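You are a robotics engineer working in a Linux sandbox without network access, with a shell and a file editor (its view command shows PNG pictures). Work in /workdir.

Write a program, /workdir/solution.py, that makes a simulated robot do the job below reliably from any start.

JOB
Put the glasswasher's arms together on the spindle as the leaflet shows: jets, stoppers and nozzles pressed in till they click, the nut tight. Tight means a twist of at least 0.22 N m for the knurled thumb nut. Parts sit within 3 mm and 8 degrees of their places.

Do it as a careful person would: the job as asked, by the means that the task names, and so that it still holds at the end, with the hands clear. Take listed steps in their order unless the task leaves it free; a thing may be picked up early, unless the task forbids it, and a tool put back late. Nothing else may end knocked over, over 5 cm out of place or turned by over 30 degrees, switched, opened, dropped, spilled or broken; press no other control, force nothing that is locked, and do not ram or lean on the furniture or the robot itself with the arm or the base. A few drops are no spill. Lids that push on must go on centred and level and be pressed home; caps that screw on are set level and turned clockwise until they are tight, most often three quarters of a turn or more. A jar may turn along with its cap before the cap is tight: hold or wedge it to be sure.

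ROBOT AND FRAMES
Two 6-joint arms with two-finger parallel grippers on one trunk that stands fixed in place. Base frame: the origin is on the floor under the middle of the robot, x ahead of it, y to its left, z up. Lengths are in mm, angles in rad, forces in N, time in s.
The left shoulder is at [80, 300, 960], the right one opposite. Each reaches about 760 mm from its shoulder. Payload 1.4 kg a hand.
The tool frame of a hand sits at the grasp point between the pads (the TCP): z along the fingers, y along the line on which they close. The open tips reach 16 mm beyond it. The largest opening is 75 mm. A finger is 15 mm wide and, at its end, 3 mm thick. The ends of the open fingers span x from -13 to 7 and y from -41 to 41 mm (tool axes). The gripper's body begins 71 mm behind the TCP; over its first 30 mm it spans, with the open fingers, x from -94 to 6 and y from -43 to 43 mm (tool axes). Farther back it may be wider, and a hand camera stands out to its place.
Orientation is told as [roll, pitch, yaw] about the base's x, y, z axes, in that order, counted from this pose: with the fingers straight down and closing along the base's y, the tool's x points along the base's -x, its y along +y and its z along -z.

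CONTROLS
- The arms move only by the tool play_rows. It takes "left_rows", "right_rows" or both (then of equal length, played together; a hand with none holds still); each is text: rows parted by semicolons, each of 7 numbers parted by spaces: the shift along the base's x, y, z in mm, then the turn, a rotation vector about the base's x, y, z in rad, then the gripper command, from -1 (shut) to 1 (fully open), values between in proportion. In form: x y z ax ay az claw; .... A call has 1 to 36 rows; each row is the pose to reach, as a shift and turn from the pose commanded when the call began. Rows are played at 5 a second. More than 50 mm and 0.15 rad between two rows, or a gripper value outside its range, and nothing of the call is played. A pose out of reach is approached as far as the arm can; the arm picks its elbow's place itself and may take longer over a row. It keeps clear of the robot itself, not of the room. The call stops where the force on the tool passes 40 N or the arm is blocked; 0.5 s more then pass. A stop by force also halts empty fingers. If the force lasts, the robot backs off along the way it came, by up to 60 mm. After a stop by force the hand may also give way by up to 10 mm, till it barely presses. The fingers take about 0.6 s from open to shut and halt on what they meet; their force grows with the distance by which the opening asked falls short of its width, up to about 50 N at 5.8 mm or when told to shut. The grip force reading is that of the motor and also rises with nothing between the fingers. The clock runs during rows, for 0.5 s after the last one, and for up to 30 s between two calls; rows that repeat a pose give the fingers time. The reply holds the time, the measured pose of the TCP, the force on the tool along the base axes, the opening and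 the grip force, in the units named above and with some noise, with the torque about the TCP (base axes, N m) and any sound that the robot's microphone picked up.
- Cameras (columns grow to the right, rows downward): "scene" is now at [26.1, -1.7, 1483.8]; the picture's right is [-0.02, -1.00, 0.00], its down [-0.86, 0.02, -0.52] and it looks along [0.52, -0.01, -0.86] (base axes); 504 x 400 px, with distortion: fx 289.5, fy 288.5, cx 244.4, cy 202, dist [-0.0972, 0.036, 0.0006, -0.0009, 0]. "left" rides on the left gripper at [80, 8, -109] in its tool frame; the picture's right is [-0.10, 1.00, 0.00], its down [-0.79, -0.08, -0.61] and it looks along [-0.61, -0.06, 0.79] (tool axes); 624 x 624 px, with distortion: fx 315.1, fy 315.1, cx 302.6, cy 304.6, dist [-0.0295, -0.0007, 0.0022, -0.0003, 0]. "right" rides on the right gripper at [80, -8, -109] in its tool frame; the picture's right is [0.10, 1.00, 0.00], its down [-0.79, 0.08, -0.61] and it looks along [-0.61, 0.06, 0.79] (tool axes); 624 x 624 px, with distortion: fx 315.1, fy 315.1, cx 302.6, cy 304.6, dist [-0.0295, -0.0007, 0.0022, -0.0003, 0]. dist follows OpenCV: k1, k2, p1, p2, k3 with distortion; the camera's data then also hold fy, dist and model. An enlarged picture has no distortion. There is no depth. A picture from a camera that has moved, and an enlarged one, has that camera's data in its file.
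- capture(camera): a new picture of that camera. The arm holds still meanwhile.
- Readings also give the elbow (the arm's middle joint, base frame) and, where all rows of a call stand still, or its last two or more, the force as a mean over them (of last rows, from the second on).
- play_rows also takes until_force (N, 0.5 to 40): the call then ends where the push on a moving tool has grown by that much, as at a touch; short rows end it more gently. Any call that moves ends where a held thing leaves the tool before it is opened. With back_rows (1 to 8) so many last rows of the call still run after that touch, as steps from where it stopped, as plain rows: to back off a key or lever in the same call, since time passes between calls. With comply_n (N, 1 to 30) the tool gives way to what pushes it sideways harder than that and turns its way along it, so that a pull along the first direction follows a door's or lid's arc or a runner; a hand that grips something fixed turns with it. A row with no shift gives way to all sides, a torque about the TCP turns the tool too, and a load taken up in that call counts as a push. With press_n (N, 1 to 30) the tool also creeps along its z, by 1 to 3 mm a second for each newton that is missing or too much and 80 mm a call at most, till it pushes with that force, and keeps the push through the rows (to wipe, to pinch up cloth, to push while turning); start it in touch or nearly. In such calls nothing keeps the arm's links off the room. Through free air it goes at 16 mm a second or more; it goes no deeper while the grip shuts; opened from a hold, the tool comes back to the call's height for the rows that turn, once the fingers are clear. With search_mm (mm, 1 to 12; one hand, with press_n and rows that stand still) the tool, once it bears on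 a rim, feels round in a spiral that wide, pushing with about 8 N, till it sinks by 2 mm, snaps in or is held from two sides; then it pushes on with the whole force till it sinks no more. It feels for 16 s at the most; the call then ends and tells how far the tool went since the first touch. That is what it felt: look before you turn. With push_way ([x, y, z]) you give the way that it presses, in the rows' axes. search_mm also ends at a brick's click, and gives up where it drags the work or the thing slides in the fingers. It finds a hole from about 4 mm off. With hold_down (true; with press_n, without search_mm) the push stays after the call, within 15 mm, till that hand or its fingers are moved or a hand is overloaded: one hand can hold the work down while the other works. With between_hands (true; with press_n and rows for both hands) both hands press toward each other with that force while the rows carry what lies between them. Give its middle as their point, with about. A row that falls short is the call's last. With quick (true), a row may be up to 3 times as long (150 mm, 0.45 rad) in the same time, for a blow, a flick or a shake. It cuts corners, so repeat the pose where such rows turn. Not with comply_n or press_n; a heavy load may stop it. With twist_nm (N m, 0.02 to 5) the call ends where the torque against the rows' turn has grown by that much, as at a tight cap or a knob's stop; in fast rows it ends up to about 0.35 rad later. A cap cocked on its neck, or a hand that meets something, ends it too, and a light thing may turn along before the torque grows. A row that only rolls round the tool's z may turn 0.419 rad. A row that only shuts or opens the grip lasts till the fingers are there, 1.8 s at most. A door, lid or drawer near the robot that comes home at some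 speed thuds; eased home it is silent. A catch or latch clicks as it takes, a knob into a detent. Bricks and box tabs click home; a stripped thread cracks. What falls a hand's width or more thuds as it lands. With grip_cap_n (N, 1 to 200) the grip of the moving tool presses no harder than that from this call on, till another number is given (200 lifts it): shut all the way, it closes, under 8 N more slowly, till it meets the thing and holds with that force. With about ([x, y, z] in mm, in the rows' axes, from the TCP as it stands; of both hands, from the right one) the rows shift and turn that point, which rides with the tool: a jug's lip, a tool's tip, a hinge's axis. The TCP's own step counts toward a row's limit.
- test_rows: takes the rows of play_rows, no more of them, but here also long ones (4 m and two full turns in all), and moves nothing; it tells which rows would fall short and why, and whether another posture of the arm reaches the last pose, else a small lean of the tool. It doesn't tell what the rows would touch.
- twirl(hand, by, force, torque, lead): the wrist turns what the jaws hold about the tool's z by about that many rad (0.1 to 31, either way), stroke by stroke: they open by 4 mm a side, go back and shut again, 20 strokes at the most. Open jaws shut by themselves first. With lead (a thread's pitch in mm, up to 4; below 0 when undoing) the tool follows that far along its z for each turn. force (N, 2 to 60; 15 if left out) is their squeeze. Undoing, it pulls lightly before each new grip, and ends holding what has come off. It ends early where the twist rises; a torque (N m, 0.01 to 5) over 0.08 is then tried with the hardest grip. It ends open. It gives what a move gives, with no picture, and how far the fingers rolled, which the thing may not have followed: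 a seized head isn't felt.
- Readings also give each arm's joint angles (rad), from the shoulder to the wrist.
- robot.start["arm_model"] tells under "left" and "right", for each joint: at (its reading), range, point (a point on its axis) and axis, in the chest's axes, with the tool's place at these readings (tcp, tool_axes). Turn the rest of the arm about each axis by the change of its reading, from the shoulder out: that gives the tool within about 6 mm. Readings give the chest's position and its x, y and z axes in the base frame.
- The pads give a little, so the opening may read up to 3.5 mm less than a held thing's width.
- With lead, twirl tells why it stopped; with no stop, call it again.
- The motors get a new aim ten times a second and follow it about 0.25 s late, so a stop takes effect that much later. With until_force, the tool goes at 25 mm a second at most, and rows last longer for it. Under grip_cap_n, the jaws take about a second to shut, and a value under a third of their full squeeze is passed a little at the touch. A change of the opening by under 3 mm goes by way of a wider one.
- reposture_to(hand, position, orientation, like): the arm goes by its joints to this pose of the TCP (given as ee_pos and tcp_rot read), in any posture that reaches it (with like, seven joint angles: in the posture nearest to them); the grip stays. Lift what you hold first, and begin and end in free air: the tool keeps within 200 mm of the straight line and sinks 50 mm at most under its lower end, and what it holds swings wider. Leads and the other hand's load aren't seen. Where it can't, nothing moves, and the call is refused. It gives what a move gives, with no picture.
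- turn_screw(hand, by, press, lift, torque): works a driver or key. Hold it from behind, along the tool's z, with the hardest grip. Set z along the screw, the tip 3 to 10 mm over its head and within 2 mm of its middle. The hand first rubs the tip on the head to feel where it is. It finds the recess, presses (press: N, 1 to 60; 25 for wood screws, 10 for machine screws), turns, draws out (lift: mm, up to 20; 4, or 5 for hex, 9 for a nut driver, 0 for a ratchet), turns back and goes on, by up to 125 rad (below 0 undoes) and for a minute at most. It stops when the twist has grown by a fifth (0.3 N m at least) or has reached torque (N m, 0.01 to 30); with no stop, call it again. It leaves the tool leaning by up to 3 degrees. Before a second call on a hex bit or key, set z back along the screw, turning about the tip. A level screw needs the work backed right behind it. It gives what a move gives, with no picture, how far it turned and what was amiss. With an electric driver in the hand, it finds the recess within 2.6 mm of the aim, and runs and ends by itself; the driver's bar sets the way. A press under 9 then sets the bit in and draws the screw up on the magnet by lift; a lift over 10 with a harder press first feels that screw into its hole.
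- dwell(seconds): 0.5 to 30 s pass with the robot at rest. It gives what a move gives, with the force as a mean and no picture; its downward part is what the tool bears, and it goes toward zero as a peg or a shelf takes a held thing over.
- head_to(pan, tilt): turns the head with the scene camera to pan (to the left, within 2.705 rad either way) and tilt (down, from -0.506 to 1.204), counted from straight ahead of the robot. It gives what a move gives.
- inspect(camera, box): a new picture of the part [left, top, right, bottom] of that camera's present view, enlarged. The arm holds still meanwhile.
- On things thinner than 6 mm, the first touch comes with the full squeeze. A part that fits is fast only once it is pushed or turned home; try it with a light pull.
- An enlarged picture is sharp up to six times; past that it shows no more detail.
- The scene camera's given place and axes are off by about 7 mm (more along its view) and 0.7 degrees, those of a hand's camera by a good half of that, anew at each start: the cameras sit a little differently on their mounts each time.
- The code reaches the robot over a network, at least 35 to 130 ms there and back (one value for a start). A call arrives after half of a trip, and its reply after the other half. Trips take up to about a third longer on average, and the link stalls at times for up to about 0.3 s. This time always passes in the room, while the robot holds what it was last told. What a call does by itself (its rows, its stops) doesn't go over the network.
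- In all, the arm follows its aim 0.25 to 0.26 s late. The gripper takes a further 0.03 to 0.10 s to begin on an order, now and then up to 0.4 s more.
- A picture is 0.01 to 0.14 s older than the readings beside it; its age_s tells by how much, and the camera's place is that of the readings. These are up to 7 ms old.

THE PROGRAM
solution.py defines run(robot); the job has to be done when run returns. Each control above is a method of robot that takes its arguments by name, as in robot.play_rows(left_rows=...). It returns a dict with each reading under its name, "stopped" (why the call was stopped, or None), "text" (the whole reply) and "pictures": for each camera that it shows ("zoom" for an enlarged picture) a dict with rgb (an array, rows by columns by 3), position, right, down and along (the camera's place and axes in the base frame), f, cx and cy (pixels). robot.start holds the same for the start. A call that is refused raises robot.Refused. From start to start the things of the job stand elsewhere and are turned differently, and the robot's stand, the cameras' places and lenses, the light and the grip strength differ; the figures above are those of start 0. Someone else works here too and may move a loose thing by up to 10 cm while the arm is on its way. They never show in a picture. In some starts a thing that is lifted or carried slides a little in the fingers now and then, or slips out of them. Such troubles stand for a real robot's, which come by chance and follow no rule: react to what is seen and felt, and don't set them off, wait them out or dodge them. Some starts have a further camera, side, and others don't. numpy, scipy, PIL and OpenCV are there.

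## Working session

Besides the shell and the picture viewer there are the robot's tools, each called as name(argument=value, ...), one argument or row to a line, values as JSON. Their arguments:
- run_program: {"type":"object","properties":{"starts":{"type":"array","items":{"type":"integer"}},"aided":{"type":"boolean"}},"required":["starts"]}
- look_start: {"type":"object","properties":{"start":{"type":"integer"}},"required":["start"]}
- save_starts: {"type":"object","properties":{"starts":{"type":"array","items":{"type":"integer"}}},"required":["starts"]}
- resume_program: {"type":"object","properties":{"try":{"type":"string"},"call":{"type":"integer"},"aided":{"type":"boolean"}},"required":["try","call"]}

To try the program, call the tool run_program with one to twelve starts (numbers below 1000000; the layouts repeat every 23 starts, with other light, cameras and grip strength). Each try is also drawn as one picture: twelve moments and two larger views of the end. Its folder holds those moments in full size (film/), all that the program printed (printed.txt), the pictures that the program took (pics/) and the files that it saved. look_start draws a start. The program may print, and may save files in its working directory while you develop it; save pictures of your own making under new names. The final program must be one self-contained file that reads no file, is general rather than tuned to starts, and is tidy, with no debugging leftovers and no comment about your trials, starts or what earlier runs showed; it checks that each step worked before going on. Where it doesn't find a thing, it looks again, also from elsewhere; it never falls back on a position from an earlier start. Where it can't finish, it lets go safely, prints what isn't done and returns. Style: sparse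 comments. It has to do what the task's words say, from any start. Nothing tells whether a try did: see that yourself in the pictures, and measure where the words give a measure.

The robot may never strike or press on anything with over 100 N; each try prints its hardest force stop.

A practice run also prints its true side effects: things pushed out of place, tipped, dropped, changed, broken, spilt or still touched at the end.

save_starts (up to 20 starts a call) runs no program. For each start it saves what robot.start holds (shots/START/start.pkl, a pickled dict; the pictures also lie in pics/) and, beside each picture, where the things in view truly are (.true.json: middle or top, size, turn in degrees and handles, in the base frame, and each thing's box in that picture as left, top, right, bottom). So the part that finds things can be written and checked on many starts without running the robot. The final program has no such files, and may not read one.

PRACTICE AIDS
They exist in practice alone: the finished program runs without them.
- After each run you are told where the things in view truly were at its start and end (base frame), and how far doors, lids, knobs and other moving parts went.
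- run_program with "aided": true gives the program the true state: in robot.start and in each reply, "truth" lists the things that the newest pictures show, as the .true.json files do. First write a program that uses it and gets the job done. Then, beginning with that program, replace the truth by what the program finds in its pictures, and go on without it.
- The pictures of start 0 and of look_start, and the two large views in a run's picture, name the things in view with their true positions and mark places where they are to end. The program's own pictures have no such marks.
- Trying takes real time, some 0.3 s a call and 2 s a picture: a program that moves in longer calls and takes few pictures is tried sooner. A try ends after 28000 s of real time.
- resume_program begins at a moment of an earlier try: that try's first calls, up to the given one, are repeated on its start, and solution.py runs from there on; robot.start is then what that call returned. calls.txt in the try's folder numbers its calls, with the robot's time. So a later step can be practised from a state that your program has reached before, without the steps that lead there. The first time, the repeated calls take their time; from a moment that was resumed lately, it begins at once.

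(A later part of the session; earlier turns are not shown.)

run_program(
  starts=[1012,1013,1014,1016,1017,1020,1023,1028,1029,1032,1033,1034],
)

```text
start 1012: the program ran to its end; ended at 1467 s after 737 calls; force stops 0; side effects: none; picture: runs/049_start1012/film.png
truly, at the start (base frame, mm): plastic wash arm middle [500.0, 148.0, 753.0], turned 8.0 degrees; spacer sleeve middle [442.0, 440.0, 755.0], turned -74.0 degrees; steel rinse arm middle [630.0, 358.0, 751.0], turned 77.0 degrees; bearing bush middle [511.0, 372.0, 746.0], turned -94.0 degrees; bearing bush middle [513.0, 267.0, 746.0], turned 79.0 degrees; knurled thumb nut middle [637.0, -158.0, 749.0], turned -1.0 degrees; yellow wash jet middle [621.0, -502.0, 751.0], turned -176.0 degrees; blue wash jet middle [364.0, -14.0, 751.0], turned -28.0 degrees; blue wash jet middle [359.0, -335.0, 751.0], turned 13.0 degrees; blue wash jet middle [500.0, -256.0, 751.0], turned -88.0 degrees; blue wash jet middle [386.0, -474.0, 751.0], turned 69.0 degrees; yellow wash jet middle [639.0, -398.0, 751.0], turned -26.0 degrees; end stopper middle [456.0, -219.0, 749.0], turned 151.0 degrees; end stopper middle [482.0, -534.0, 749.0], turned 93.0 degrees; red rinse nozzle middle [381.0, -75.0, 751.0], turned -131.0 degrees; red rinse nozzle middle [340.0, -251.0, 751.0], turned -149.0 degrees
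truly, at the end (base frame, mm): plastic wash arm middle [545.0, -50.0, 785.0], turned -90.0 degrees; spacer sleeve middle [545.0, -51.0, 809.0], turned -119.0 degrees; steel rinse arm middle [546.0, -50.0, 836.0], turned 0.0 degrees; bearing bush middle [545.0, -50.0, 848.0], turned -139.0 degrees; bearing bush middle [545.0, -50.0, 766.0], turned 48.0 degrees; knurled thumb nut middle [545.0, -50.0, 863.0], turned -4.0 degrees; yellow wash jet middle [546.0, 66.0, 801.0], turned -132.0 degrees; blue wash jet middle [545.0, 0.0, 801.0], turned -14.0 degrees; blue wash jet middle [545.0, -133.0, 801.0], turned 28.0 degrees; blue wash jet middle [546.0, 33.0, 801.0], turned -149.0 degrees; blue wash jet middle [545.0, -100.0, 801.0], turned 115.0 degrees; yellow wash jet middle [544.0, -166.0, 801.0], turned 3.0 degrees; end stopper middle [546.0, 99.0, 800.0], turned -179.0 degrees; end stopper middle [544.0, -199.0, 800.0], turned 138.0 degrees; red rinse nozzle middle [661.0, -50.0, 851.0], turned -147.0 degrees; red rinse nozzle middle [431.0, -49.0, 851.0], turned -164.0 degrees

start 1013: the program ran to its end; ended at 1524 s after 747 calls; force stops 0; side effects: none; picture: runs/049_start1013/film.png
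truly, at the start (base frame, mm): plastic wash arm middle [528.0, 250.0, 753.0], turned -20.0 degrees; spacer sleeve middle [439.0, 446.0, 755.0], turned -108.0 degrees; steel rinse arm middle [499.0, 371.0, 751.0], turned -1.0 degrees; bearing bush middle [554.0, 532.0, 746.0], turned 179.0 degrees; bearing bush middle [553.0, 441.0, 746.0], turned -78.0 degrees; knurled thumb nut middle [390.0, 49.0, 749.0], turned 100.0 degrees; yellow wash jet middle [587.0, -124.0, 751.0], turned 111.0 degrees; blue wash jet middle [544.0, 0.0, 756.0], turned -17.0 degrees; blue wash jet middle [470.0, -385.0, 751.0], turned 32.0 degrees; blue wash jet middle [394.0, -104.0, 751.0], turned 54.0 degrees; blue wash jet middle [602.0, -378.0, 751.0], turned 165.0 degrees; yellow wash jet middle [644.0, -412.0, 751.0], turned -87.0 degrees; end stopper middle [422.0, -298.0, 749.0], turned 22.0 degrees; end stopper middle [630.0, -173.0, 749.0], turned 125.0 degrees; red rinse nozzle middle [509.0, 90.0, 751.0], turned 160.0 degrees; red rinse nozzle middle [622.0, -57.0, 751.0], turned 51.0 degrees
truly, at the end (base frame, mm): plastic wash arm middle [545.0, 49.0, 785.0], turned -90.0 degrees; spacer sleeve middle [545.0, 50.0, 809.0], turned -151.0 degrees; steel rinse arm middle [544.0, 50.0, 836.0], turned 0.0 degrees; bearing bush middle [545.0, 50.0, 848.0], turned 119.0 degrees; bearing bush middle [545.0, 49.0, 766.0], turned -121.0 degrees; knurled thumb nut middle [545.0, 50.0, 863.0], turned 67.0 degrees; yellow wash jet middle [545.0, -67.0, 801.0], turned 141.0 degrees; blue wash jet middle [545.0, 99.0, 801.0], turned -18.0 degrees; blue wash jet middle [545.0, 132.0, 801.0], turned 151.0 degrees; blue wash jet middle [545.0, -1.0, 801.0], turned 54.0 degrees; blue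 wash jet middle [545.0, -34.0, 801.0], turned -119.0 degrees; yellow wash jet middle [544.0, 165.0, 801.0], turned -57.0 degrees; end stopper middle [545.0, -100.0, 800.0], turned 36.0 degrees; end stopper middle [544.0, 198.0, 800.0], turned 169.0 degrees; red rinse nozzle middle [659.0, 50.0, 851.0], turned 176.0 degrees; red rinse nozzle middle [604.0, 50.0, 852.0], turned -10.0 degrees

start 1014: the program ran to its end; ended at 1752 s after 840 calls; force stops 0; side effects: none; picture: runs/049_start1014/film.png
truly, at the start (base frame, mm): plastic wash arm middle [521.0, 443.0, 753.0], turned 0.0 degrees; spacer sleeve middle [682.0, 84.0, 755.0], turned -121.0 degrees; steel rinse arm middle [507.0, 206.0, 751.0], turned -44.0 degrees; bearing bush middle [433.0, 368.0, 746.0], turned -80.0 degrees; bearing bush middle [347.0, 111.0, 746.0], turned 153.0 degrees; knurled thumb nut middle [396.0, 35.0, 749.0], turned 88.0 degrees; yellow wash jet middle [415.0, -395.0, 751.0], turned 150.0 degrees; blue wash jet middle [374.0, -303.0, 751.0], turned 167.0 degrees; blue wash jet middle [474.0, -45.0, 756.0], turned 147.0 degrees; blue wash jet middle [535.0, -221.0, 751.0], turned -59.0 degrees; blue wash jet middle [320.0, -184.0, 751.0], turned -109.0 degrees; yellow wash jet middle [596.0, 27.0, 751.0], turned 53.0 degrees; end stopper middle [638.0, -507.0, 749.0], turned -39.0 degrees; end stopper middle [615.0, -209.0, 749.0], turned -54.0 degrees; red rinse nozzle middle [493.0, 35.0, 751.0], turned 151.0 degrees; red rinse nozzle middle [345.0, -86.0, 751.0], turned 66.0 degrees
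truly, at the end (base frame, mm): plastic wash arm middle [544.0, -50.0, 785.0], turned -90.0 degrees; spacer sleeve middle [545.0, -50.0, 809.0], turned -120.0 degrees; steel rinse arm middle [546.0, -51.0, 836.0], turned 0.0 degrees; bearing bush middle [545.0, -50.0, 848.0], turned -126.0 degrees; bearing bush middle [546.0, -51.0, 766.0], turned 121.0 degrees; knurled thumb nut middle [545.0, -50.0, 863.0], turned 57.0 degrees; yellow wash jet middle [544.0, -166.0, 801.0], turned -179.0 degrees; blue wash jet middle [544.0, -100.0, 801.0], turned -178.0 degrees; blue wash jet middle [544.0, 33.0, 801.0], turned 77.0 degrees; blue wash jet middle [544.0, -133.0, 801.0], turned -45.0 degrees; blue wash jet middle [544.0, 0.0, 801.0], turned -77.0 degrees; yellow wash jet middle [544.0, 66.0, 801.0], turned 51.0 degrees; end stopper middle [544.0, 99.0, 800.0], turned 21.0 degrees; end stopper middle [544.0, -199.0, 800.0], turned -54.0 degrees; red rinse nozzle middle [660.0, -51.0, 851.0], turned 150.0 degrees; red rinse nozzle middle [431.0, -51.0, 851.0], turned -10.0 degrees

start 1016: the program ran to its end; ended at 1729 s after 832 calls; force stops 0; side effects: none; picture: runs/049_start1016/film.png
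truly, at the start (base frame, mm): plastic wash arm middle [557.0, 188.0, 753.0], turned -2.0 degrees; spacer sleeve middle [350.0, -22.0, 755.0], turned 22.0 degrees; steel rinse arm middle [708.0, 376.0, 751.0], turned -107.0 degrees; bearing bush middle [363.0, 86.0, 746.0], turned 94.0 degrees; bearing bush middle [537.0, 417.0, 746.0], turned 139.0 degrees; knurled thumb nut middle [384.0, -280.0, 749.0], turned 133.0 degrees; yellow wash jet middle [462.0, -197.0, 751.0], turned 27.0 degrees; blue wash jet middle [611.0, 2.0, 751.0], turned -28.0 degrees; blue wash jet middle [348.0, -229.0, 751.0], turned 142.0 degrees; blue wash jet middle [529.0, -169.0, 756.0], turned 175.0 degrees; blue wash jet middle [476.0, -528.0, 751.0], turned -59.0 degrees; yellow wash jet middle [633.0, -241.0, 751.0], turned 104.0 degrees; end stopper middle [516.0, -502.0, 749.0], turned 176.0 degrees; end stopper middle [612.0, -509.0, 749.0], turned -166.0 degrees; red rinse nozzle middle [413.0, -65.0, 751.0], turned -133.0 degrees; red rinse nozzle middle [673.0, -406.0, 751.0], turned -169.0 degrees
truly, at the end (base frame, mm): plastic wash arm middle [545.0, -49.0, 785.0], turned -90.0 degrees; spacer sleeve middle [545.0, -50.0, 809.0], turned 8.0 degrees; steel rinse arm middle [544.0, -50.0, 836.0], turned 180.0 degrees; bearing bush middle [545.0, -49.0, 766.0], turned 64.0 degrees; bearing bush middle [545.0, -50.0, 848.0], turned 95.0 degrees; knurled thumb nut middle [545.0, -50.0, 863.0], turned 149.0 degrees; yellow wash jet middle [544.0, -165.0, 801.0], turned 27.0 degrees; blue wash jet middle [545.0, 1.0, 801.0], turned -28.0 degrees; blue wash jet middle [545.0, -132.0, 801.0], turned 142.0 degrees; blue wash jet middle [545.0, 34.0, 801.0], turned 130.0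 degrees; blue wash jet middle [545.0, -99.0, 801.0], turned 1.0 degrees; yellow wash jet middle [546.0, 67.0, 801.0], turned 135.0 degrees; end stopper middle [544.0, -198.0, 800.0], turned -139.0 degrees; end stopper middle [546.0, 100.0, 800.0], turned -106.0 degrees; red rinse nozzle middle [604.0, -50.0, 851.0], turned 167.0 degrees; red rinse nozzle middle [484.0, -50.0, 851.0], turned -124.0 degrees

start 1017: the program ran to its end; ended at 1478 s after 702 calls; force stops 0; side effects: none; picture: runs/049_start1017/film.png
truly, at the start (base frame, mm): plastic wash arm middle [589.0, 39.0, 753.0], turned -166.0 degrees; spacer sleeve middle [642.0, 196.0, 755.0], turned 6.0 degrees; steel rinse arm middle [441.0, 142.0, 751.0], turned 179.0 degrees; bearing bush middle [377.0, 229.0, 746.0], turned -87.0 degrees; bearing bush middle [412.0, 289.0, 746.0], turned 91.0 degrees; knurled thumb nut middle [644.0, -308.0, 749.0], turned 69.0 degrees; yellow wash jet middle [600.0, -525.0, 751.0], turned -90.0 degrees; blue wash jet middle [369.0, -144.0, 751.0], turned -50.0 degrees; blue wash jet middle [479.0, -241.0, 753.0], turned 135.0 degrees; blue wash jet middle [603.0, -576.0, 751.0], turned -6.0 degrees; yellow wash jet middle [282.0, -316.0, 751.0], turned 115.0 degrees; end stopper middle [553.0, -282.0, 749.0], turned 163.0 degrees; end stopper middle [431.0, -279.0, 749.0], turned -60.0 degrees; red rinse nozzle middle [599.0, -441.0, 751.0], turned -180.0 degrees; red rinse nozzle middle [420.0, -675.0, 751.0], turned -124.0 degrees; red rinse nozzle middle [461.0, -378.0, 751.0], turned 11.0 degrees
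truly, at the end (base frame, mm): plastic wash arm middle [495.0, -201.0, 785.0], turned -90.0 degrees; spacer sleeve middle [495.0, -201.0, 809.0], turned -24.0 degrees; steel rinse arm middle [496.0, -200.0, 836.0], turned 180.0 degrees; bearing bush middle [495.0, -201.0, 766.0], turned -130.0 degrees; bearing bush middle [496.0, -200.0, 848.0], turned 46.0 degrees; knurled thumb nut middle [495.0, -200.0, 863.0], turned 37.0 degrees; yellow wash jet middle [494.0, -85.0, 801.0], turned -30.0 degrees; blue wash jet middle [495.0, -151.0, 801.0], turned -49.0 degrees; blue wash jet middle [495.0, -251.0, 801.0], turned -164.0 degrees; blue wash jet middle [495.0, -118.0, 801.0], turned 20.0 degrees; blue wash jet middle [495.0, -284.0, 801.0], turned 23.0 degrees; yellow wash jet middle [496.0, -317.0, 801.0], turned 115.0 degrees; end stopper middle [496.0, -350.0, 800.0], turned 163.0 degrees; end stopper middle [494.0, -52.0, 800.0], turned -14.0 degrees; red rinse nozzle middle [556.0, -200.0, 851.0], turned -179.0 degrees; red rinse nozzle middle [436.0, -200.0, 851.0], turned -94.0 degrees

start 1020: the program ran to its end; ended at 1844 s after 873 calls; force stops 0; side effects: none; picture: runs/049_start1020/film.png
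truly, at the start (base frame, mm): plastic wash arm middle [539.0, 242.0, 753.0], turned 13.0 degrees; spacer sleeve middle [421.0, 377.0, 755.0], turned -22.0 degrees; steel rinse arm middle [670.0, 464.0, 751.0], turned -123.0 degrees; bearing bush middle [482.0, 455.0, 746.0], turned 16.0 degrees; bearing bush middle [537.0, 359.0, 746.0], turned -11.0 degrees; knurled thumb nut middle [462.0, -26.0, 749.0], turned 177.0 degrees; yellow wash jet middle [403.0, -151.0, 751.0], turned 174.0 degrees; blue wash jet middle [419.0, -110.0, 751.0], turned -64.0 degrees; blue wash jet middle [547.0, -422.0, 751.0], turned 4.0 degrees; blue wash jet middle [365.0, -95.0, 751.0], turned -99.0 degrees; end stopper middle [408.0, -54.0, 749.0], turned 48.0 degrees; end stopper middle [651.0, -333.0, 749.0], turned 77.0 degrees; red rinse nozzle middle [394.0, -283.0, 751.0], turned 177.0 degrees; red rinse nozzle middle [364.0, -26.0, 751.0], turned -56.0 degrees; red rinse nozzle middle [362.0, -324.0, 751.0], turned 18.0 degrees; jet holder middle [507.0, -281.0, 750.0], turned -90.0 degrees
truly, at the end (base frame, mm): plastic wash arm middle [545.0, 49.0, 785.0], turned -90.0 degrees; spacer sleeve middle [545.0, 50.0, 809.0], turned -67.0 degrees; steel rinse arm middle [544.0, 50.0, 836.0], turned 180.0 degrees; bearing bush middle [545.0, 50.0, 766.0], turned -30.0 degrees; bearing bush middle [545.0, 49.0, 848.0], turned -42.0 degrees; knurled thumb nut middle [545.0, 50.0, 863.0], turned 150.0 degrees; yellow wash jet middle [545.0, -67.0, 801.0], turned 174.0 degrees; blue wash jet middle [545.0, 99.0, 801.0], turned -49.0 degrees; blue wash jet middle [545.0, -34.0, 801.0], turned 51.0 degrees; blue wash jet middle [545.0, -1.0, 801.0], turned -70.0 degrees;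 blue wash jet middle [545.0, 132.0, 801.0], turned -69.0 degrees; yellow wash jet middle [545.0, 165.0, 801.0], turned 5.0 degrees; end stopper middle [545.0, -100.0, 800.0], turned 33.0 degrees; end stopper middle [545.0, 198.0, 800.0], turned 136.0 degrees; red rinse nozzle middle [604.0, 49.0, 851.0], turned -138.0 degrees; red rinse nozzle middle [484.0, 50.0, 851.0], turned -71.0 degrees

start 1023: the program ran to its end; ended at 1640 s after 785 calls; force stops 0; side effects: none; picture: runs/049_start1023/film.png
truly, at the start (base frame, mm): plastic wash arm middle [550.0, 238.0, 753.0], turned -175.0 degrees; spacer sleeve middle [375.0, 141.0, 755.0], turned -68.0 degrees; steel rinse arm middle [545.0, 352.0, 751.0], turned 15.0 degrees; bearing bush middle [442.0, 467.0, 746.0], turned -87.0 degrees; bearing bush middle [378.0, 18.0, 746.0], turned -127.0 degrees; knurled thumb nut middle [411.0, -85.0, 749.0], turned -14.0 degrees; yellow wash jet middle [396.0, -297.0, 751.0], turned -161.0 degrees; blue wash jet middle [486.0, 67.0, 751.0], turned 5.0 degrees; blue wash jet middle [404.0, -466.0, 751.0], turned 35.0 degrees; blue wash jet middle [617.0, -366.0, 751.0], turned -68.0 degrees; blue wash jet middle [652.0, -298.0, 751.0], turned -91.0 degrees; yellow wash jet middle [434.0, -265.0, 763.0], turned -2.0 degrees; end stopper middle [427.0, -146.0, 749.0], turned 131.0 degrees; end stopper middle [605.0, -487.0, 749.0], turned 77.0 degrees; red rinse nozzle middle [572.0, -86.0, 756.0], turned -138.0 degrees; red rinse nozzle middle [339.0, -232.0, 751.0], turned 114.0 degrees
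truly, at the end (base frame, mm): plastic wash arm middle [545.0, -1.0, 785.0], turned 90.0 degrees; spacer sleeve middle [545.0, 0.0, 809.0], turned -69.0 degrees; steel rinse arm middle [545.0, -1.0, 836.0], turned 0.0 degrees; bearing bush middle [545.0, -1.0, 766.0], turned -150.0 degrees; bearing bush middle [546.0, 0.0, 848.0], turned -113.0 degrees; knurled thumb nut middle [545.0, 0.0, 863.0], turned -32.0 degrees; yellow wash jet middle [545.0, -117.0, 801.0], turned -146.0 degrees; blue wash jet middle [545.0, 49.0, 801.0], turned 5.0 degrees; blue wash jet middle [545.0, -51.0, 801.0], turned 96.0 degrees; blue wash jet middle [545.0, -84.0, 801.0], turned -38.0 degrees; blue wash jet middle [545.0, 82.0, 801.0], turned -65.0 degrees; yellow wash jet middle [545.0, 115.0, 801.0], turned 28.0 degrees; end stopper middle [545.0, -150.0, 800.0], turned 131.0 degrees; end stopper middle [545.0, 148.0, 800.0], turned 107.0 degrees; red rinse nozzle middle [485.0, -1.0, 851.0], turned -154.0 degrees; red rinse nozzle middle [605.0, -1.0, 851.0], turned 113.0 degrees

start 1028: the program ran to its end; ended at 1685 s after 798 calls; force stops 0; side effects: none; picture: runs/049_start1028/film.png
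truly, at the start (base frame, mm): plastic wash arm middle [539.0, 77.0, 753.0], turned 19.0 degrees; spacer sleeve middle [633.0, 375.0, 755.0], turned 92.0 degrees; steel rinse arm middle [590.0, 216.0, 751.0], turned -1.0 degrees; bearing bush middle [487.0, -38.0, 746.0], turned 151.0 degrees; bearing bush middle [366.0, 217.0, 746.0], turned -38.0 degrees; knurled thumb nut middle [369.0, -236.0, 749.0], turned 87.0 degrees; yellow wash jet middle [507.0, -561.0, 751.0], turned -135.0 degrees; blue wash jet middle [464.0, -158.0, 751.0], turned -48.0 degrees; blue wash jet middle [547.0, -157.0, 756.0], turned -109.0 degrees; blue wash jet middle [620.0, -571.0, 751.0], turned 95.0 degrees; blue wash jet middle [501.0, -119.0, 756.0], turned 12.0 degrees; yellow wash jet middle [390.0, -101.0, 751.0], turned 47.0 degrees; end stopper middle [505.0, -190.0, 749.0], turned 66.0 degrees; end stopper middle [360.0, -411.0, 749.0], turned 178.0 degrees; red rinse nozzle middle [585.0, -91.0, 756.0], turned 35.0 degrees; red rinse nozzle middle [588.0, -288.0, 751.0], turned 148.0 degrees
truly, at the end (base frame, mm): plastic wash arm middle [545.0, -101.0, 785.0], turned 90.0 degrees; spacer sleeve middle [545.0, -100.0, 809.0], turned 47.0 degrees; steel rinse arm middle [545.0, -100.0, 836.0], turned 0.0 degrees; bearing bush middle [545.0, -100.0, 766.0], turned -163.0 degrees; bearing bush middle [545.0, -101.0, 848.0], turned -68.0 degrees; knurled thumb nut middle [545.0, -100.0, 863.0], turned 87.0 degrees; yellow wash jet middle [545.0, -217.0, 801.0], turned -89.0 degrees; blue wash jet middle [545.0, -51.0, 801.0], turned -108.0 degrees; blue wash jet middle [545.0, -151.0, 801.0], turned -51.0 degrees; blue wash jet middle [545.0, -184.0, 801.0], turned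 140.0 degrees; blue wash jet middle [545.0, -18.0, 801.0], turned -49.0 degrees; yellow wash jet middle [545.0, 15.0, 801.0], turned 62.0 degrees; end stopper middle [545.0, 48.0, 800.0], turned 94.0 degrees; end stopper middle [545.0, -250.0, 800.0], turned -167.0 degrees; red rinse nozzle middle [660.0, -101.0, 851.0], turned -90.0 degrees; red rinse nozzle middle [485.0, -100.0, 851.0], turned 148.0 degrees

start 1029: the program ran to its end; ended at 1536 s after 746 calls; force stops 0; side effects: none; picture: runs/049_start1029/film.png
truly, at the start (base frame, mm): plastic wash arm middle [342.0, 66.0, 753.0], turned -88.0 degrees; spacer sleeve middle [645.0, 138.0, 755.0], turned -16.0 degrees; steel rinse arm middle [547.0, 307.0, 751.0], turned -16.0 degrees; bearing bush middle [419.0, 155.0, 746.0], turned 11.0 degrees; bearing bush middle [453.0, 446.0, 746.0], turned -33.0 degrees; knurled thumb nut middle [353.0, -407.0, 749.0], turned 103.0 degrees; yellow wash jet middle [396.0, -323.0, 751.0], turned -167.0 degrees; blue wash jet middle [554.0, 34.0, 756.0], turned 31.0 degrees; blue wash jet middle [640.0, -126.0, 751.0], turned -116.0 degrees; blue wash jet middle [404.0, -471.0, 751.0], turned 92.0 degrees; blue wash jet middle [515.0, -181.0, 751.0], turned -88.0 degrees; yellow wash jet middle [397.0, -83.0, 751.0], turned -49.0 degrees; end stopper middle [644.0, -296.0, 749.0], turned 156.0 degrees; end stopper middle [397.0, -177.0, 749.0], turned -134.0 degrees; red rinse nozzle middle [478.0, 59.0, 751.0], turned 168.0 degrees; red rinse nozzle middle [456.0, -74.0, 751.0], turned -25.0 degrees
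truly, at the end (base frame, mm): plastic wash arm middle [544.0, 0.0, 785.0], turned -90.0 degrees; spacer sleeve middle [546.0, 0.0, 809.0], turned -30.0 degrees; steel rinse arm middle [545.0, 0.0, 836.0], turned 0.0 degrees; bearing bush middle [545.0, 0.0, 766.0], turned -5.0 degrees; bearing bush middle [546.0, 0.0, 848.0], turned -78.0 degrees; knurled thumb nut middle [545.0, 0.0, 863.0], turned 134.0 degrees; yellow wash jet middle [544.0, -116.0, 801.0], turned -151.0 degrees; blue wash jet middle [544.0, 50.0, 801.0], turned 92.0 degrees; blue wash jet middle [544.0, 83.0, 801.0], turned -87.0 degrees; blue wash jet middle [544.0, -50.0, 801.0], turned 153.0 degrees; blue wash jet middle [544.0, -83.0, 801.0], turned -88.0 degrees; yellow wash jet middle [544.0, 116.0, 801.0], turned -19.0 degrees; end stopper middle [544.0, 149.0, 800.0], turned -158.0 degrees; end stopper middle [544.0, -149.0, 800.0], turned -134.0 degrees; red rinse nozzle middle [430.0, 0.0, 851.0], turned 110.0 degrees; red rinse nozzle middle [485.0, 0.0, 851.0], turned -54.0 degrees

start 1032: the program ran to its end; ended at 1818 s after 886 calls; force stops 0; side effects: none; picture: runs/049_start1032/film.png
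truly, at the start (base frame, mm): plastic wash arm middle [539.0, 179.0, 753.0], turned -1.0 degrees; spacer sleeve middle [434.0, 54.0, 755.0], turned 66.0 degrees; steel rinse arm middle [527.0, 255.0, 751.0], turned -1.0 degrees; bearing bush middle [492.0, 341.0, 746.0], turned 154.0 degrees; bearing bush middle [679.0, 91.0, 746.0], turned 64.0 degrees; knurled thumb nut middle [675.0, -224.0, 749.0], turned -65.0 degrees; yellow wash jet middle [554.0, -522.0, 751.0], turned -164.0 degrees; blue wash jet middle [397.0, -418.0, 751.0], turned 128.0 degrees; blue wash jet middle [536.0, -221.0, 751.0], turned 23.0 degrees; blue wash jet middle [489.0, -144.0, 751.0], turned 98.0 degrees; blue wash jet middle [353.0, -145.0, 751.0], turned -133.0 degrees; yellow wash jet middle [521.0, 40.0, 756.0], turned 107.0 degrees; end stopper middle [583.0, -170.0, 749.0], turned 153.0 degrees; end stopper middle [414.0, -466.0, 749.0], turned -65.0 degrees; red rinse nozzle middle [543.0, -143.0, 756.0], turned -65.0 degrees; red rinse nozzle middle [374.0, -375.0, 751.0], turned 162.0 degrees
truly, at the end (base frame, mm): plastic wash arm middle [545.0, -49.0, 785.0], turned -90.0 degrees; spacer sleeve middle [545.0, -50.0, 809.0], turned 50.0 degrees; steel rinse arm middle [546.0, -50.0, 836.0], turned 0.0 degrees; bearing bush middle [545.0, -51.0, 848.0], turned 124.0 degrees; bearing bush middle [545.0, -50.0, 766.0], turned 19.0 degrees; knurled thumb nut middle [545.0, -50.0, 863.0], turned -65.0 degrees; yellow wash jet middle [545.0, 67.0, 801.0], turned -104.0 degrees; blue wash jet middle [545.0, 1.0, 801.0], turned 157.0 degrees; blue wash jet middle [545.0, 34.0, 801.0], turned -111.0 degrees; blue wash jet middle [545.0, -132.0, 801.0], turned 97.0 degrees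; blue wash jet middle [545.0, -99.0, 801.0], turned -147.0 degrees; yellow wash jet middle [545.0, -165.0, 801.0], turned 62.0 degrees; end stopper middle [544.0, 100.0, 800.0], turned -178.0 degrees; end stopper middle [546.0, -198.0, 800.0], turned -35.0 degrees; red rinse nozzle middle [486.0, -51.0, 851.0], turned -79.0 degrees; red rinse nozzle middle [660.0, -50.0, 851.0], turned 120.0 degrees

start 1033: the program ran to its end; ended at 1457 s after 712 calls; force stops 0; side effects: none; picture: runs/049_start1033/film.png
truly, at the start (base frame, mm): plastic wash arm middle [546.0, 89.0, 753.0], turned -1.0 degrees; spacer sleeve middle [613.0, 279.0, 755.0], turned -8.0 degrees; steel rinse arm middle [492.0, 199.0, 751.0], turned -1.0 degrees; bearing bush middle [461.0, 315.0, 746.0], turned 160.0 degrees; bearing bush middle [378.0, -15.0, 746.0], turned -150.0 degrees; knurled thumb nut middle [646.0, -242.0, 749.0], turned 7.0 degrees; yellow wash jet middle [629.0, -295.0, 751.0], turned -57.0 degrees; blue wash jet middle [372.0, -257.0, 751.0], turned 113.0 degrees; blue wash jet middle [434.0, -275.0, 751.0], turned 104.0 degrees; blue wash jet middle [563.0, -584.0, 751.0], turned -125.0 degrees; yellow wash jet middle [641.0, -53.0, 751.0], turned 14.0 degrees; end stopper middle [415.0, -549.0, 749.0], turned -10.0 degrees; end stopper middle [358.0, -382.0, 749.0], turned -119.0 degrees; red rinse nozzle middle [387.0, -143.0, 751.0], turned -138.0 degrees; red rinse nozzle middle [524.0, -160.0, 756.0], turned 46.0 degrees; red rinse nozzle middle [517.0, -575.0, 751.0], turned -85.0 degrees
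truly, at the end (base frame, mm): plastic wash arm middle [544.0, -100.0, 785.0], turned 90.0 degrees; spacer sleeve middle [545.0, -100.0, 809.0], turned -49.0 degrees; steel rinse arm middle [545.0, -100.0, 836.0], turned 0.0 degrees; bearing bush middle [546.0, -100.0, 848.0], turned 116.0 degrees; bearing bush middle [545.0, -101.0, 766.0], turned -147.0 degrees; knurled thumb nut middle [545.0, -100.0, 863.0], turned 18.0 degrees; yellow wash jet middle [544.0, -216.0, 801.0], turned -42.0 degrees; blue wash jet middle [544.0, -50.0, 801.0], turned 115.0 degrees; blue wash jet middle [544.0, -150.0, 801.0], turned 119.0 degrees; blue wash jet middle [544.0, -17.0, 801.0], turned -72.0 degrees; blue wash jet middle [544.0, -183.0, 801.0], turned -81.0 degrees; yellow wash jet middle [544.0, 16.0, 801.0], turned 58.0 degrees; end stopper middle [544.0, 49.0, 800.0], turned 50.0 degrees; end stopper middle [544.0, -249.0, 800.0], turned -105.0 degrees; red rinse nozzle middle [659.0, -100.0, 851.0], turned 177.0 degrees; red rinse nozzle middle [485.0, -99.0, 851.0], turned 46.0 degrees

start 1034: the program ran to its end; ended at 1594 s after 761 calls; force stops 0; side effects: none; picture: runs/049_start1034/film.png
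truly, at the start (base frame, mm): plastic wash arm middle [505.0, 283.0, 753.0], turned -2.0 degrees; spacer sleeve middle [673.0, 150.0, 755.0], turned -120.0 degrees; steel rinse arm middle [674.0, 524.0, 751.0], turned 87.0 degrees; bearing bush middle [336.0, 386.0, 746.0], turned -36.0 degrees; bearing bush middle [469.0, 427.0, 746.0], turned 35.0 degrees; knurled thumb nut middle [372.0, 102.0, 749.0], turned 60.0 degrees; yellow wash jet middle [517.0, -105.0, 751.0], turned 8.0 degrees; blue wash jet middle [615.0, -140.0, 751.0], turned 18.0 degrees; blue wash jet middle [425.0, -429.0, 751.0], turned 128.0 degrees; blue wash jet middle [319.0, -52.0, 751.0], turned -106.0 degrees; blue wash jet middle [463.0, -18.0, 748.0], turned 111.0 degrees; yellow wash jet middle [354.0, -80.0, 751.0], turned -22.0 degrees; end stopper middle [382.0, -228.0, 749.0], turned 178.0 degrees; end stopper middle [517.0, -437.0, 749.0], turned 92.0 degrees; red rinse nozzle middle [666.0, 102.0, 751.0], turned -66.0 degrees; red rinse nozzle middle [381.0, -309.0, 751.0], turned -29.0 degrees
truly, at the end (base frame, mm): plastic wash arm middle [544.0, 50.0, 785.0], turned -90.0 degrees; spacer sleeve middle [545.0, 50.0, 809.0], turned -106.0 degrees; steel rinse arm middle [545.0, 50.0, 836.0], turned 0.0 degrees; bearing bush middle [546.0, 50.0, 848.0], turned -111.0 degrees; bearing bush middle [545.0, 50.0, 766.0], turned -10.0 degrees; knurled thumb nut middle [545.0, 50.0, 863.0], turned 40.0 degrees; yellow wash jet middle [544.0, 166.0, 801.0], turned -7.0 degrees; blue wash jet middle [545.0, 0.0, 801.0], turned -19.0 degrees; blue wash jet middle [545.0, -33.0, 801.0], turned 173.0 degrees; blue wash jet middle [544.0, 100.0, 801.0], turned -76.0 degrees;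 blue wash jet middle [544.0, 133.0, 801.0], turned 15.0 degrees; yellow wash jet middle [545.0, -66.0, 801.0], turned -42.0 degrees; end stopper middle [545.0, -99.0, 800.0], turned -166.0 degrees; end stopper middle [544.0, 199.0, 800.0], turned -149.0 degrees; red rinse nozzle middle [660.0, 50.0, 851.0], turned -67.0 degrees; red rinse nozzle middle [430.0, 51.0, 851.0], turned -14.0 degrees
```

```bash
cd /workdir; cat dev/sum.sh; for d in runs/049_*; do echo "== $d snaps $(grep -c "snap" $d/log.txt) pops $(grep -c "pop" $d/log.txt) presses $(grep -c 'press on' $d/log.txt)"; grep "!! \|thud\|STOP\|END\|REFUSED" $d/log.txt | cut -c1-150; grep "stroke done" $d/log.txt | tail -1;  grep "  stroke " $d/log.txt | tail -3 | grep -o "T \[[^]]*\]" | tr '\n' ' '; echo; done
```

```text
#!/bin/bash
# compact account of a run's logs
for f in /workdir/runs/$1_start${2:-*}/log.txt; do echo "## $f" | sed 's,/workdir/runs/,,'; grep -aE "${3:-== fit|!! |relay|review|STOP|END|Error}" $f | cut -c1-${W:-150}; done
== runs/049_start1012 snaps 14 pops 2 presses 4
[737 t1467 c122] END left 0 [] wall 40.80 MB 229
[620 t1258 c113] stroke done 22.73 height 1.18 turns 5.98 True
T [0.12 0.18 0.17] T [ 0.09 -0.25  0.29] T [0.06 0.23 0.79] 
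== runs/049_start1013 snaps 12 pops 0 presses 1
[747 t1524 c135] END left 0 [] wall 41.73 MB 227
[621 t1286 c122] stroke done 112.50 height 1.15 turns 5.94 True
T [-0.08 -0.22  0.14] T [ 0.02 -0.09  0.33] T [ 0.19 -0.23  0.71] 
== runs/049_start1014 snaps 12 pops 0 presses 2
[99 t232 c60] !! trouble Trouble('no way to put it down') ~~~~~~~~~~^^^^^^^^^^^^
[99 t232 c60] !! recover Trouble no way to put it down
[337 t710 c118] !! trouble Trouble('no way to put it down') ~~~~~~~~~~^^^^^^^^^^^^
[337 t710 c118] !! recover Trouble no way to put it down
[840 t1752 c181] END left 0 [] wall 47.00 MB 228
[720 t1530 c170] stroke done 22.73 height 1.19 turns 5.98 True
T [0.02 0.2  0.17] T [ 0.18 -0.05  0.24] T [0.04 0.05 0.68] 
== runs/049_start1016 snaps 12 pops 0 presses 1
[627 t1323 c132] !! trouble Missing(<<run_path>.Thing object at 0x7f9dece2a7b0>) ~~~~~~~~~^^^^^^^
[627 t1323 c132] !! recover Missing nozzle@[ 355.5 -191.   739.9] yaw-0.0 tilt0.0
[832 t1728 c165] END left 0 [] wall 44.35 MB 227
[620 t1309 c127] stroke done 112.50 height 1.92 turns 5.94 True
T [0.02 0.15 0.21] T [0.2  0.   0.45] T [ 0.24 -0.12  0.57] 
== runs/049_start1017 snaps 12 pops 0 presses 2
[102 t243 c69] !! trouble Missing(<<run_path>.Thing object at 0x7fd12c9edf30>) ~~~~~~~~~^^^^^^^
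[102 t243 c69] !! recover Missing wash arm@[587.5  36.7 740.3] yaw13.6 tilt0.1
[702 t1478 c151] END left 0 [] wall 39.27 MB 236
[562 t1222 c140] stroke done 90.67 height 2.39 turns 5.92 True
T [-0.04 -0.32  0.13] T [-0.01  0.2   0.35] T [ 0.15 -0.07  0.75] 
== runs/049_start1020 snaps 12 pops 0 presses 0
[113 t260 c67] !! trouble Missing(<<run_path>.Thing object at 0x7fded7db2a50>) ~~~~~~~~~^^^^^^^
[113 t260 c67] !! recover Missing blue jet@[ 539.6 -432.1  740.1] yaw0.0 tilt0.0
[739 t1547 c144] !! trouble Trouble('it lies otherwise') tool = grasp.updated(5)
[739 t1547 c144] !! recover Trouble it lies otherwise
[761 t1589 c148] !! trouble Trouble('no way to put it down') ~~~~~~~~~~^^^^^^^^^^^^
[761 t1589 c148] !! recover Trouble no way to put it down
[774 t1615 c149] !! trouble Missing(<<run_path>.Thing object at 0x7fdec7bde7b0>) ~~~~~~~~~~~~~^^^^^^^^^^^^
[774 t1615 c149] !! recover Missing nozzle@[ 543.3 -136.6  740. ] yaw0.0 tilt0.1
[801 t1691 c169] !! trouble Trouble('it lies otherwise') tool = grasp.updated(7)
[801 t1691 c169] !! recover Trouble it lies otherwise
[873 t1844 c182] END left 0 [] wall 47.21 MB 224
[638 t1359 c132] stroke done 80.50 height 1.76 turns 5.97 True
T [0.   0.03 0.11] T [-0.08 -0.22  0.22] T [ 0.16 -0.06  0.5 ] 
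== runs/049_start1023 snaps 12 pops 0 presses 2
[232 t491 c82] !! trouble Missing(<<run_path>.Thing object at 0x7f75c4db2a50>) ~~~~~~~~~^^^^^^^
[232 t491 c82] !! recover Missing blue jet@[ 658.2 -303.8  740. ] yaw0.0 tilt0.0
[254 t541 c84] !! trouble Trouble('the fingers meet something') ~~~~~~~~~^^^^^^^
[254 t541 c84] !! recover Trouble the fingers meet something
[785 t1640 c136] END left 0 [] wall 43.48 MB 225
[666 t1408 c125] stroke done 44.44 height 2.06 turns 5.96 True
T [ 0.   -0.04  0.11] T [ 0.08 -0.07  0.2 ] T [0.23 0.01 0.55] 
== runs/049_start1028 snaps 13 pops 1 presses 2
[117 t267 c72] !! trouble Trouble('no way to put it down') ~~~~~~~~~~^^^^^^^^^^^^
[117 t267 c72] !! recover Trouble no way to put it down
[140 t324 c88] !! trouble Trouble('no way to put it down') ~~~~~~~~~~^^^^^^^^^^^^
[140 t324 c88] !! recover Trouble no way to put it down
[145 t337 c88] !! trouble Missing(<<run_path>.Thing object at 0x7f287170ee10>) ~~~~~~~~~~~~~~~~^^^^^^
[145 t337 c88] !! recover Missing nozzle@[360.2 117.4 742.9] yaw20.7 tilt31.6
[798 t1685 c183] END left 0 [] wall 46.33 MB 248
[660 t1413 c159] stroke done 34.62 height 1.70 turns 5.93 True
T [ 0.19 -0.04  0.1 ] T [ 0.19 -0.04  0.25] T [0.25 0.19 0.59] 
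== runs/049_start1029 snaps 12 pops 0 presses 0
[746 t1536 c126] END left 0 [] wall 42.12 MB 228
[605 t1264 c113] stroke done 92.00 height 0.61 turns 6.01 True
T [0.   0.12 0.16] T [0.17 0.   0.47] T [0.06 0.11 0.53] 
== runs/049_start1032 snaps 12 pops 0 presses 1
[613 t1274 c135] !! trouble Missing(<<run_path>.Thing object at 0x7fd4ec4ee8f0>) ~~~~~~~~~~~~^^^^^^
[613 t1274 c135] !! recover Missing nut@[544.3 -50.1 856.1] yaw-0.1 tilt0.0
[746 t1527 c149] !! trouble Missing(<<run_path>.Thing object at 0x7fd4ec512000>) stopped = self.send(aims[1:] + aims[-1:] * rest, **options)
[746 t1527 c149] !! recover Missing nozzle@[ 375.3 -373.4  781.3] yaw-0.0 tilt0.3
[886 t1818 c190] END left 0 [] wall 47.90 MB 227
[681 t1410 c143] stroke done 22.73 height 1.13 turns 1.12 True
T [-0.04  0.16  0.2 ] T [ 0.08 -0.02  0.27] T [-0.01  0.15  0.61] 
== runs/049_start1033 snaps 12 pops 0 presses 0
[62 t138 c52] !! trouble Missing(<<run_path>.Thing object at 0x7f54d94c2d50>) ~~~~~~~~~^^^^^^^
[62 t138 c53] !! recover Missing bush@[390.5 -11.6 740. ] yaw-0.0 tilt0.0
[712 t1457 c141] END left 0 [] wall 41.02 MB 238
[586 t1233 c132] stroke done 100.38 height 1.30 turns 5.92 True
T [ 0.02 -0.11  0.13] T [0.15 0.12 0.36] T [ 0.49 -0.04  0.71] 
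== runs/049_start1034 snaps 12 pops 0 presses 2
[423 t863 c128] !! trouble Trouble('the fingers meet something') ~~~~~~~~~^^^^^^^
[423 t863 c128] !! recover Trouble the fingers meet something
[761 t1594 c161] END left 0 [] wall 42.84 MB 227
[616 t1330 c149] stroke done 112.50 height 2.45 turns 5.94 True
T [-0.07 -0.13  0.14] T [ 0.19 -0.1   0.4 ] T [ 0.2  -0.34  0.84] 
```

```bash
cd /workdir; W=170 dev/seg.sh 049_start1032 585 660 "measure\|!!\|review\|stroke done\|strokes\|reply" 2>/dev/null| head -30; cat dev/seg.sh; grep "measure nut" runs/049_start1032/log.txt | cut -c1-150; grep -n "snap\|pop\|protrusion\|press on" runs/049_start1012/log.txt | cut -c1-130 | head -50
```

```text
#!/bin/bash
# seg.sh RUN_START lo hi [egrep pattern]
awk -F'[][ ]' -v a=$2 -v b=$3 '$2>=a && $2<=b' /workdir/runs/$1/log.txt | sed -E "s/ t[0-9]* c[0-9]*\]/]/; s/reply (play_rows|reposture_to|dwell) //; s/ +/ /g; s/\[ /[/g; s/ \]/]/g; s/~+\^+//" | grep -aE "${4:-.}" | cut -c1-${W:-130}
[483 t954 c122] measure nut@[ 673.3 -223.6  740.6] yaw-0.0 tilt0.1 0.82 [-0.18 -0.27  0.17] [ 0.11 -0.34  0.  ] True 481
[487 t961 c122] measure nut@[ 673.1 -223.9  740.7] yaw-0.0 tilt0.3 0.88 [-0.49 -0.02 -0.7 ] [ 0.14 -0.33 -0.  ] True 426
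[508 t1006 c126] measure nut@[544.3 -50.1 862.8] yaw-0.1 tilt0.0 0.86 [ 1.67 -0.15  0.6 ] [0.92 0.02 0.  ] True 419
[514 t1023 c127] measure nut@[544.3 -50.1 862.5] yaw-0.1 tilt0.0 0.84 [ 1.47 -0.25  0.46] [0.8  0.13 0.  ] True 415
[520 t1040 c127] measure nut@[544.3 -50.1 862.1] yaw-0.1 tilt0.0 0.87 [ 1.69 -0.13  0.24] [ 0.95 -0.03  0.  ] True 417
[526 t1057 c128] measure nut@[544.3 -50.1 861.7] yaw-0.1 tilt0.0 0.84 [ 1.6  -0.31 -0.01] [ 0.77  0.05 -0.  ] True 417
[532 t1074 c129] measure nut@[544.3 -50.1 861.2] yaw-0.1 tilt0.0 0.85 [ 1.39 -0.02  0.15] [ 1.   -0.01 -0.  ] True 417
[538 t1091 c129] measure nut@[544.3 -50.1 860.7] yaw-0.1 tilt0.0 0.72 [ 1.81 -0.79  0.15] [-0.91 -0.21  0.  ] True 416
[544 t1108 c130] measure nut@[544.3 -50.1 860.3] yaw-0.1 tilt0.0 0.84 [ 1.72 -0.2  -0.  ] [0.97 0.07 0.  ] True 416
[550 t1125 c131] measure nut@[544.3 -50.1 859.7] yaw-0.1 tilt0.0 0.87 [ 1.75 -0.16  0.06] [ 0.97 -0.06  0.  ] True 418
[556 t1142 c131] measure nut@[544.3 -50.1 859.2] yaw-0.1 tilt0.0 0.85 [ 1.73 -0.2  -0.07] [ 0.9   0.12 -0.  ] True 417
[562 t1159 c132] measure nut@[544.3 -50.1 858.7] yaw-0.1 tilt0.0 0.86 [ 1.59 -0.13 -0.12] [ 0.98 -0.04 -0.  ] True 418
[568 t1177 c132] measure nut@[544.3 -50.1 858.1] yaw-0.1 tilt0.0 0.84 [ 1.3  -0.12 -0.06] [ 0.98  0.05 -0.  ] True 418
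[574 t1193 c133] measure nut@[544.3 -50.1 857.6] yaw-0.1 tilt0.0 0.85 [ 1.59 -0.11  0.2 ] [1. 0. 0.] True 417
[580 t1210 c134] measure nut@[544.3 -50.1 857.1] yaw-0.1 tilt0.0 0.85 [ 1.71 -0.27  0.06] [ 0.86 -0.03  0.  ] True 416
[597 t1243 c135] measure nut@[544.3 -50.1 856.6] yaw-0.1 tilt0.0 0.86 [ 1.63 -0.42  0.02] [0.89 0.06 0.  ] True 413
[613 t1274 c135] measure nut@[544.3 -50.1 856.1] yaw-0.1 tilt0.0 0.57 [ 0.49 -0.84 -0.03] [-0.58  0.13  0.  ] False 416
[616 t1279 c136] measure nut@[544.3 -50.1 863. ] yaw-0.1 tilt0.0 0.86 [ 1.97 -0.6  -6.31] [ 0.95  0.04 -0.  ] True 432
[620 t1286 c137] measure nut@[544.3 -50.1 863. ] yaw-0.1 tilt0.0 0.81 [-0.81 -1.48 -5.37] [ 0.28 -0.45 -0.  ] True 496
[623 t1291 c138] measure nut@[544.3 -50.1 863. ] yaw-0.1 tilt0.0 0.84 [-1.03  0.91 -5.61] [-0.14 -0.63  0.  ] True 460
[624 t1291 c138] measure nut@[544.3 -50.1 858.2] yaw-0.1 tilt0.0 0.84 [-0.35  0.81 -1.27] [-0.14 -0.74  0.  ] True 460
[630 t1308 c140] measure nut@[544.3 -50.1 857. ] yaw-0.1 tilt0.0 0.87 [ 1.64 -0.08 -1.08] [ 1.04 -0.02 -0.  ] True 415
[646 t1340 c141] measure nut@[544.3 -50.1 856. ] yaw-0.1 tilt0.0 0.85 [ 1.5  -0.15 -0.32] [0.94 0.07 0.  ] True 415
[662 t1372 c142] measure nut@[544.3 -50.1 855.4] yaw-0.1 tilt0.0 0.85 [ 1.82 -0.02 -0.07] [ 1.04  0.01 -0.  ] True 415
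[678 t1403 c143] measure nut@[544.3 -50.1 854.8] yaw-0.1 tilt0.0 0.82 [ 1.53 -0.22 -0.25] [ 0.87 -0.04 -0.  ] True 417
92:[122 t264 c60]   reply play_rows {'heard': 'snap'}
95:[126 t269 c61] protrusion blue jet 0.58 0.96 [-0.13  0.17 -0.05] clicked True
120:[155 t323 c65] protrusion blue jet 0.59 0.94 [-0.18 -0.16 -0.22] clicked False
121:[155 t323 c65] press on left T[540.4   9.3 828.6] h-30 l30
127:[162 t336 c65]   reply play_rows {'heard': 'snap'}
129:[165 t339 c67] protrusion blue jet 0.59 0.96 [-0.06 -0.08 -0.15] clicked True
152:[188 t380 c68]   reply play_rows {'heard': 'snap'}
154:[192 t386 c69] protrusion blue jet 0.61 0.96 [-0.15  0.24 -0.07] clicked True
180:[222 t443 c73] protrusion blue jet 0.68 0.97 [-0.04  0.   -0.78] clicked False
181:[222 t443 c73] press on right T[539.   36.2 828. ] h30 l38
188:[230 t457 c73]   reply play_rows {'heard': 'snap'}
190:[233 t461 c74] protrusion blue jet 0.64 0.96 [-0.12  0.19 -0.49] clicked True
213:[255 t500 c76]   reply play_rows {'heard': 'snap'}
215:[259 t505 c77] protrusion yellow jet 0.60 0.92 [-0.07  0.19 -0.18] clicked True
238:[281 t548 c79]   reply play_rows {'heard': 'snap'}
240:[282 t549 c79]   reply play_rows {'heard': 'pop'}
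241:[285 t553 c80] protrusion yellow jet 0.69 0.92 [-0.15  0.18 -0.54] clicked False
242:[285 t553 c81] press on right T[537.7  68.9 828. ] h30 l38
247:[291 t563 c81]   reply play_rows {'heard': 'snap'}
249:[294 t567 c82] protrusion yellow jet 0.69 0.94 [ 0.03 -0.18 -0.38] clicked True
273:[319 t613 c84]   reply play_rows {'heard': 'snap'}
275:[323 t618 c85] protrusion stopper 0.56 0.92 [-0.02 -0.15 -0.42] clicked True
297:[345 t662 c88]   reply play_rows {'heard': 'snap'}
299:[346 t664 c88]   reply play_rows {'heard': 'pop'}
300:[349 t667 c88] protrusion stopper 0.53 0.68 [ 0.07 -0.06  0.18] clicked False
301:[349 t667 c89] press on right T[538.5  99.6 824.6] h45 l45
306:[355 t677 c89]   reply play_rows {'heard': 'snap'}
308:[358 t681 c90] protrusion stopper 0.59 0.94 [ 0.02 -0.02 -0.7 ] clicked True
531:[647 t1307 c115]   reply play_rows {'heard': 'snap'}
533:[651 t1312 c116] protrusion nozzle 0.84 0.83 [-0.02 -0.02  0.6 ] clicked True
560:[678 t1363 c118]   reply play_rows {'heard': 'snap'}
562:[682 t1368 c118] protrusion nozzle 0.73 0.78 [-0.02  0.05 -0.17] clicked True
587:[705 t1408 c120]   reply play_rows {'heard': 'snap'}
589:[709 t1414 c120] protrusion nozzle 0.80 0.86 [-0.12  0.09 -0.02] clicked True
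613:[730 t1454 c122]   reply play_rows {'stopped': 'stopped in row 9 (right hand): the arm was blocked; the commanded pose is now 
615:[736 t1461 c122] protrusion nozzle 0.72 0.90 [-0.1   0.25  0.4 ] clicked True
```

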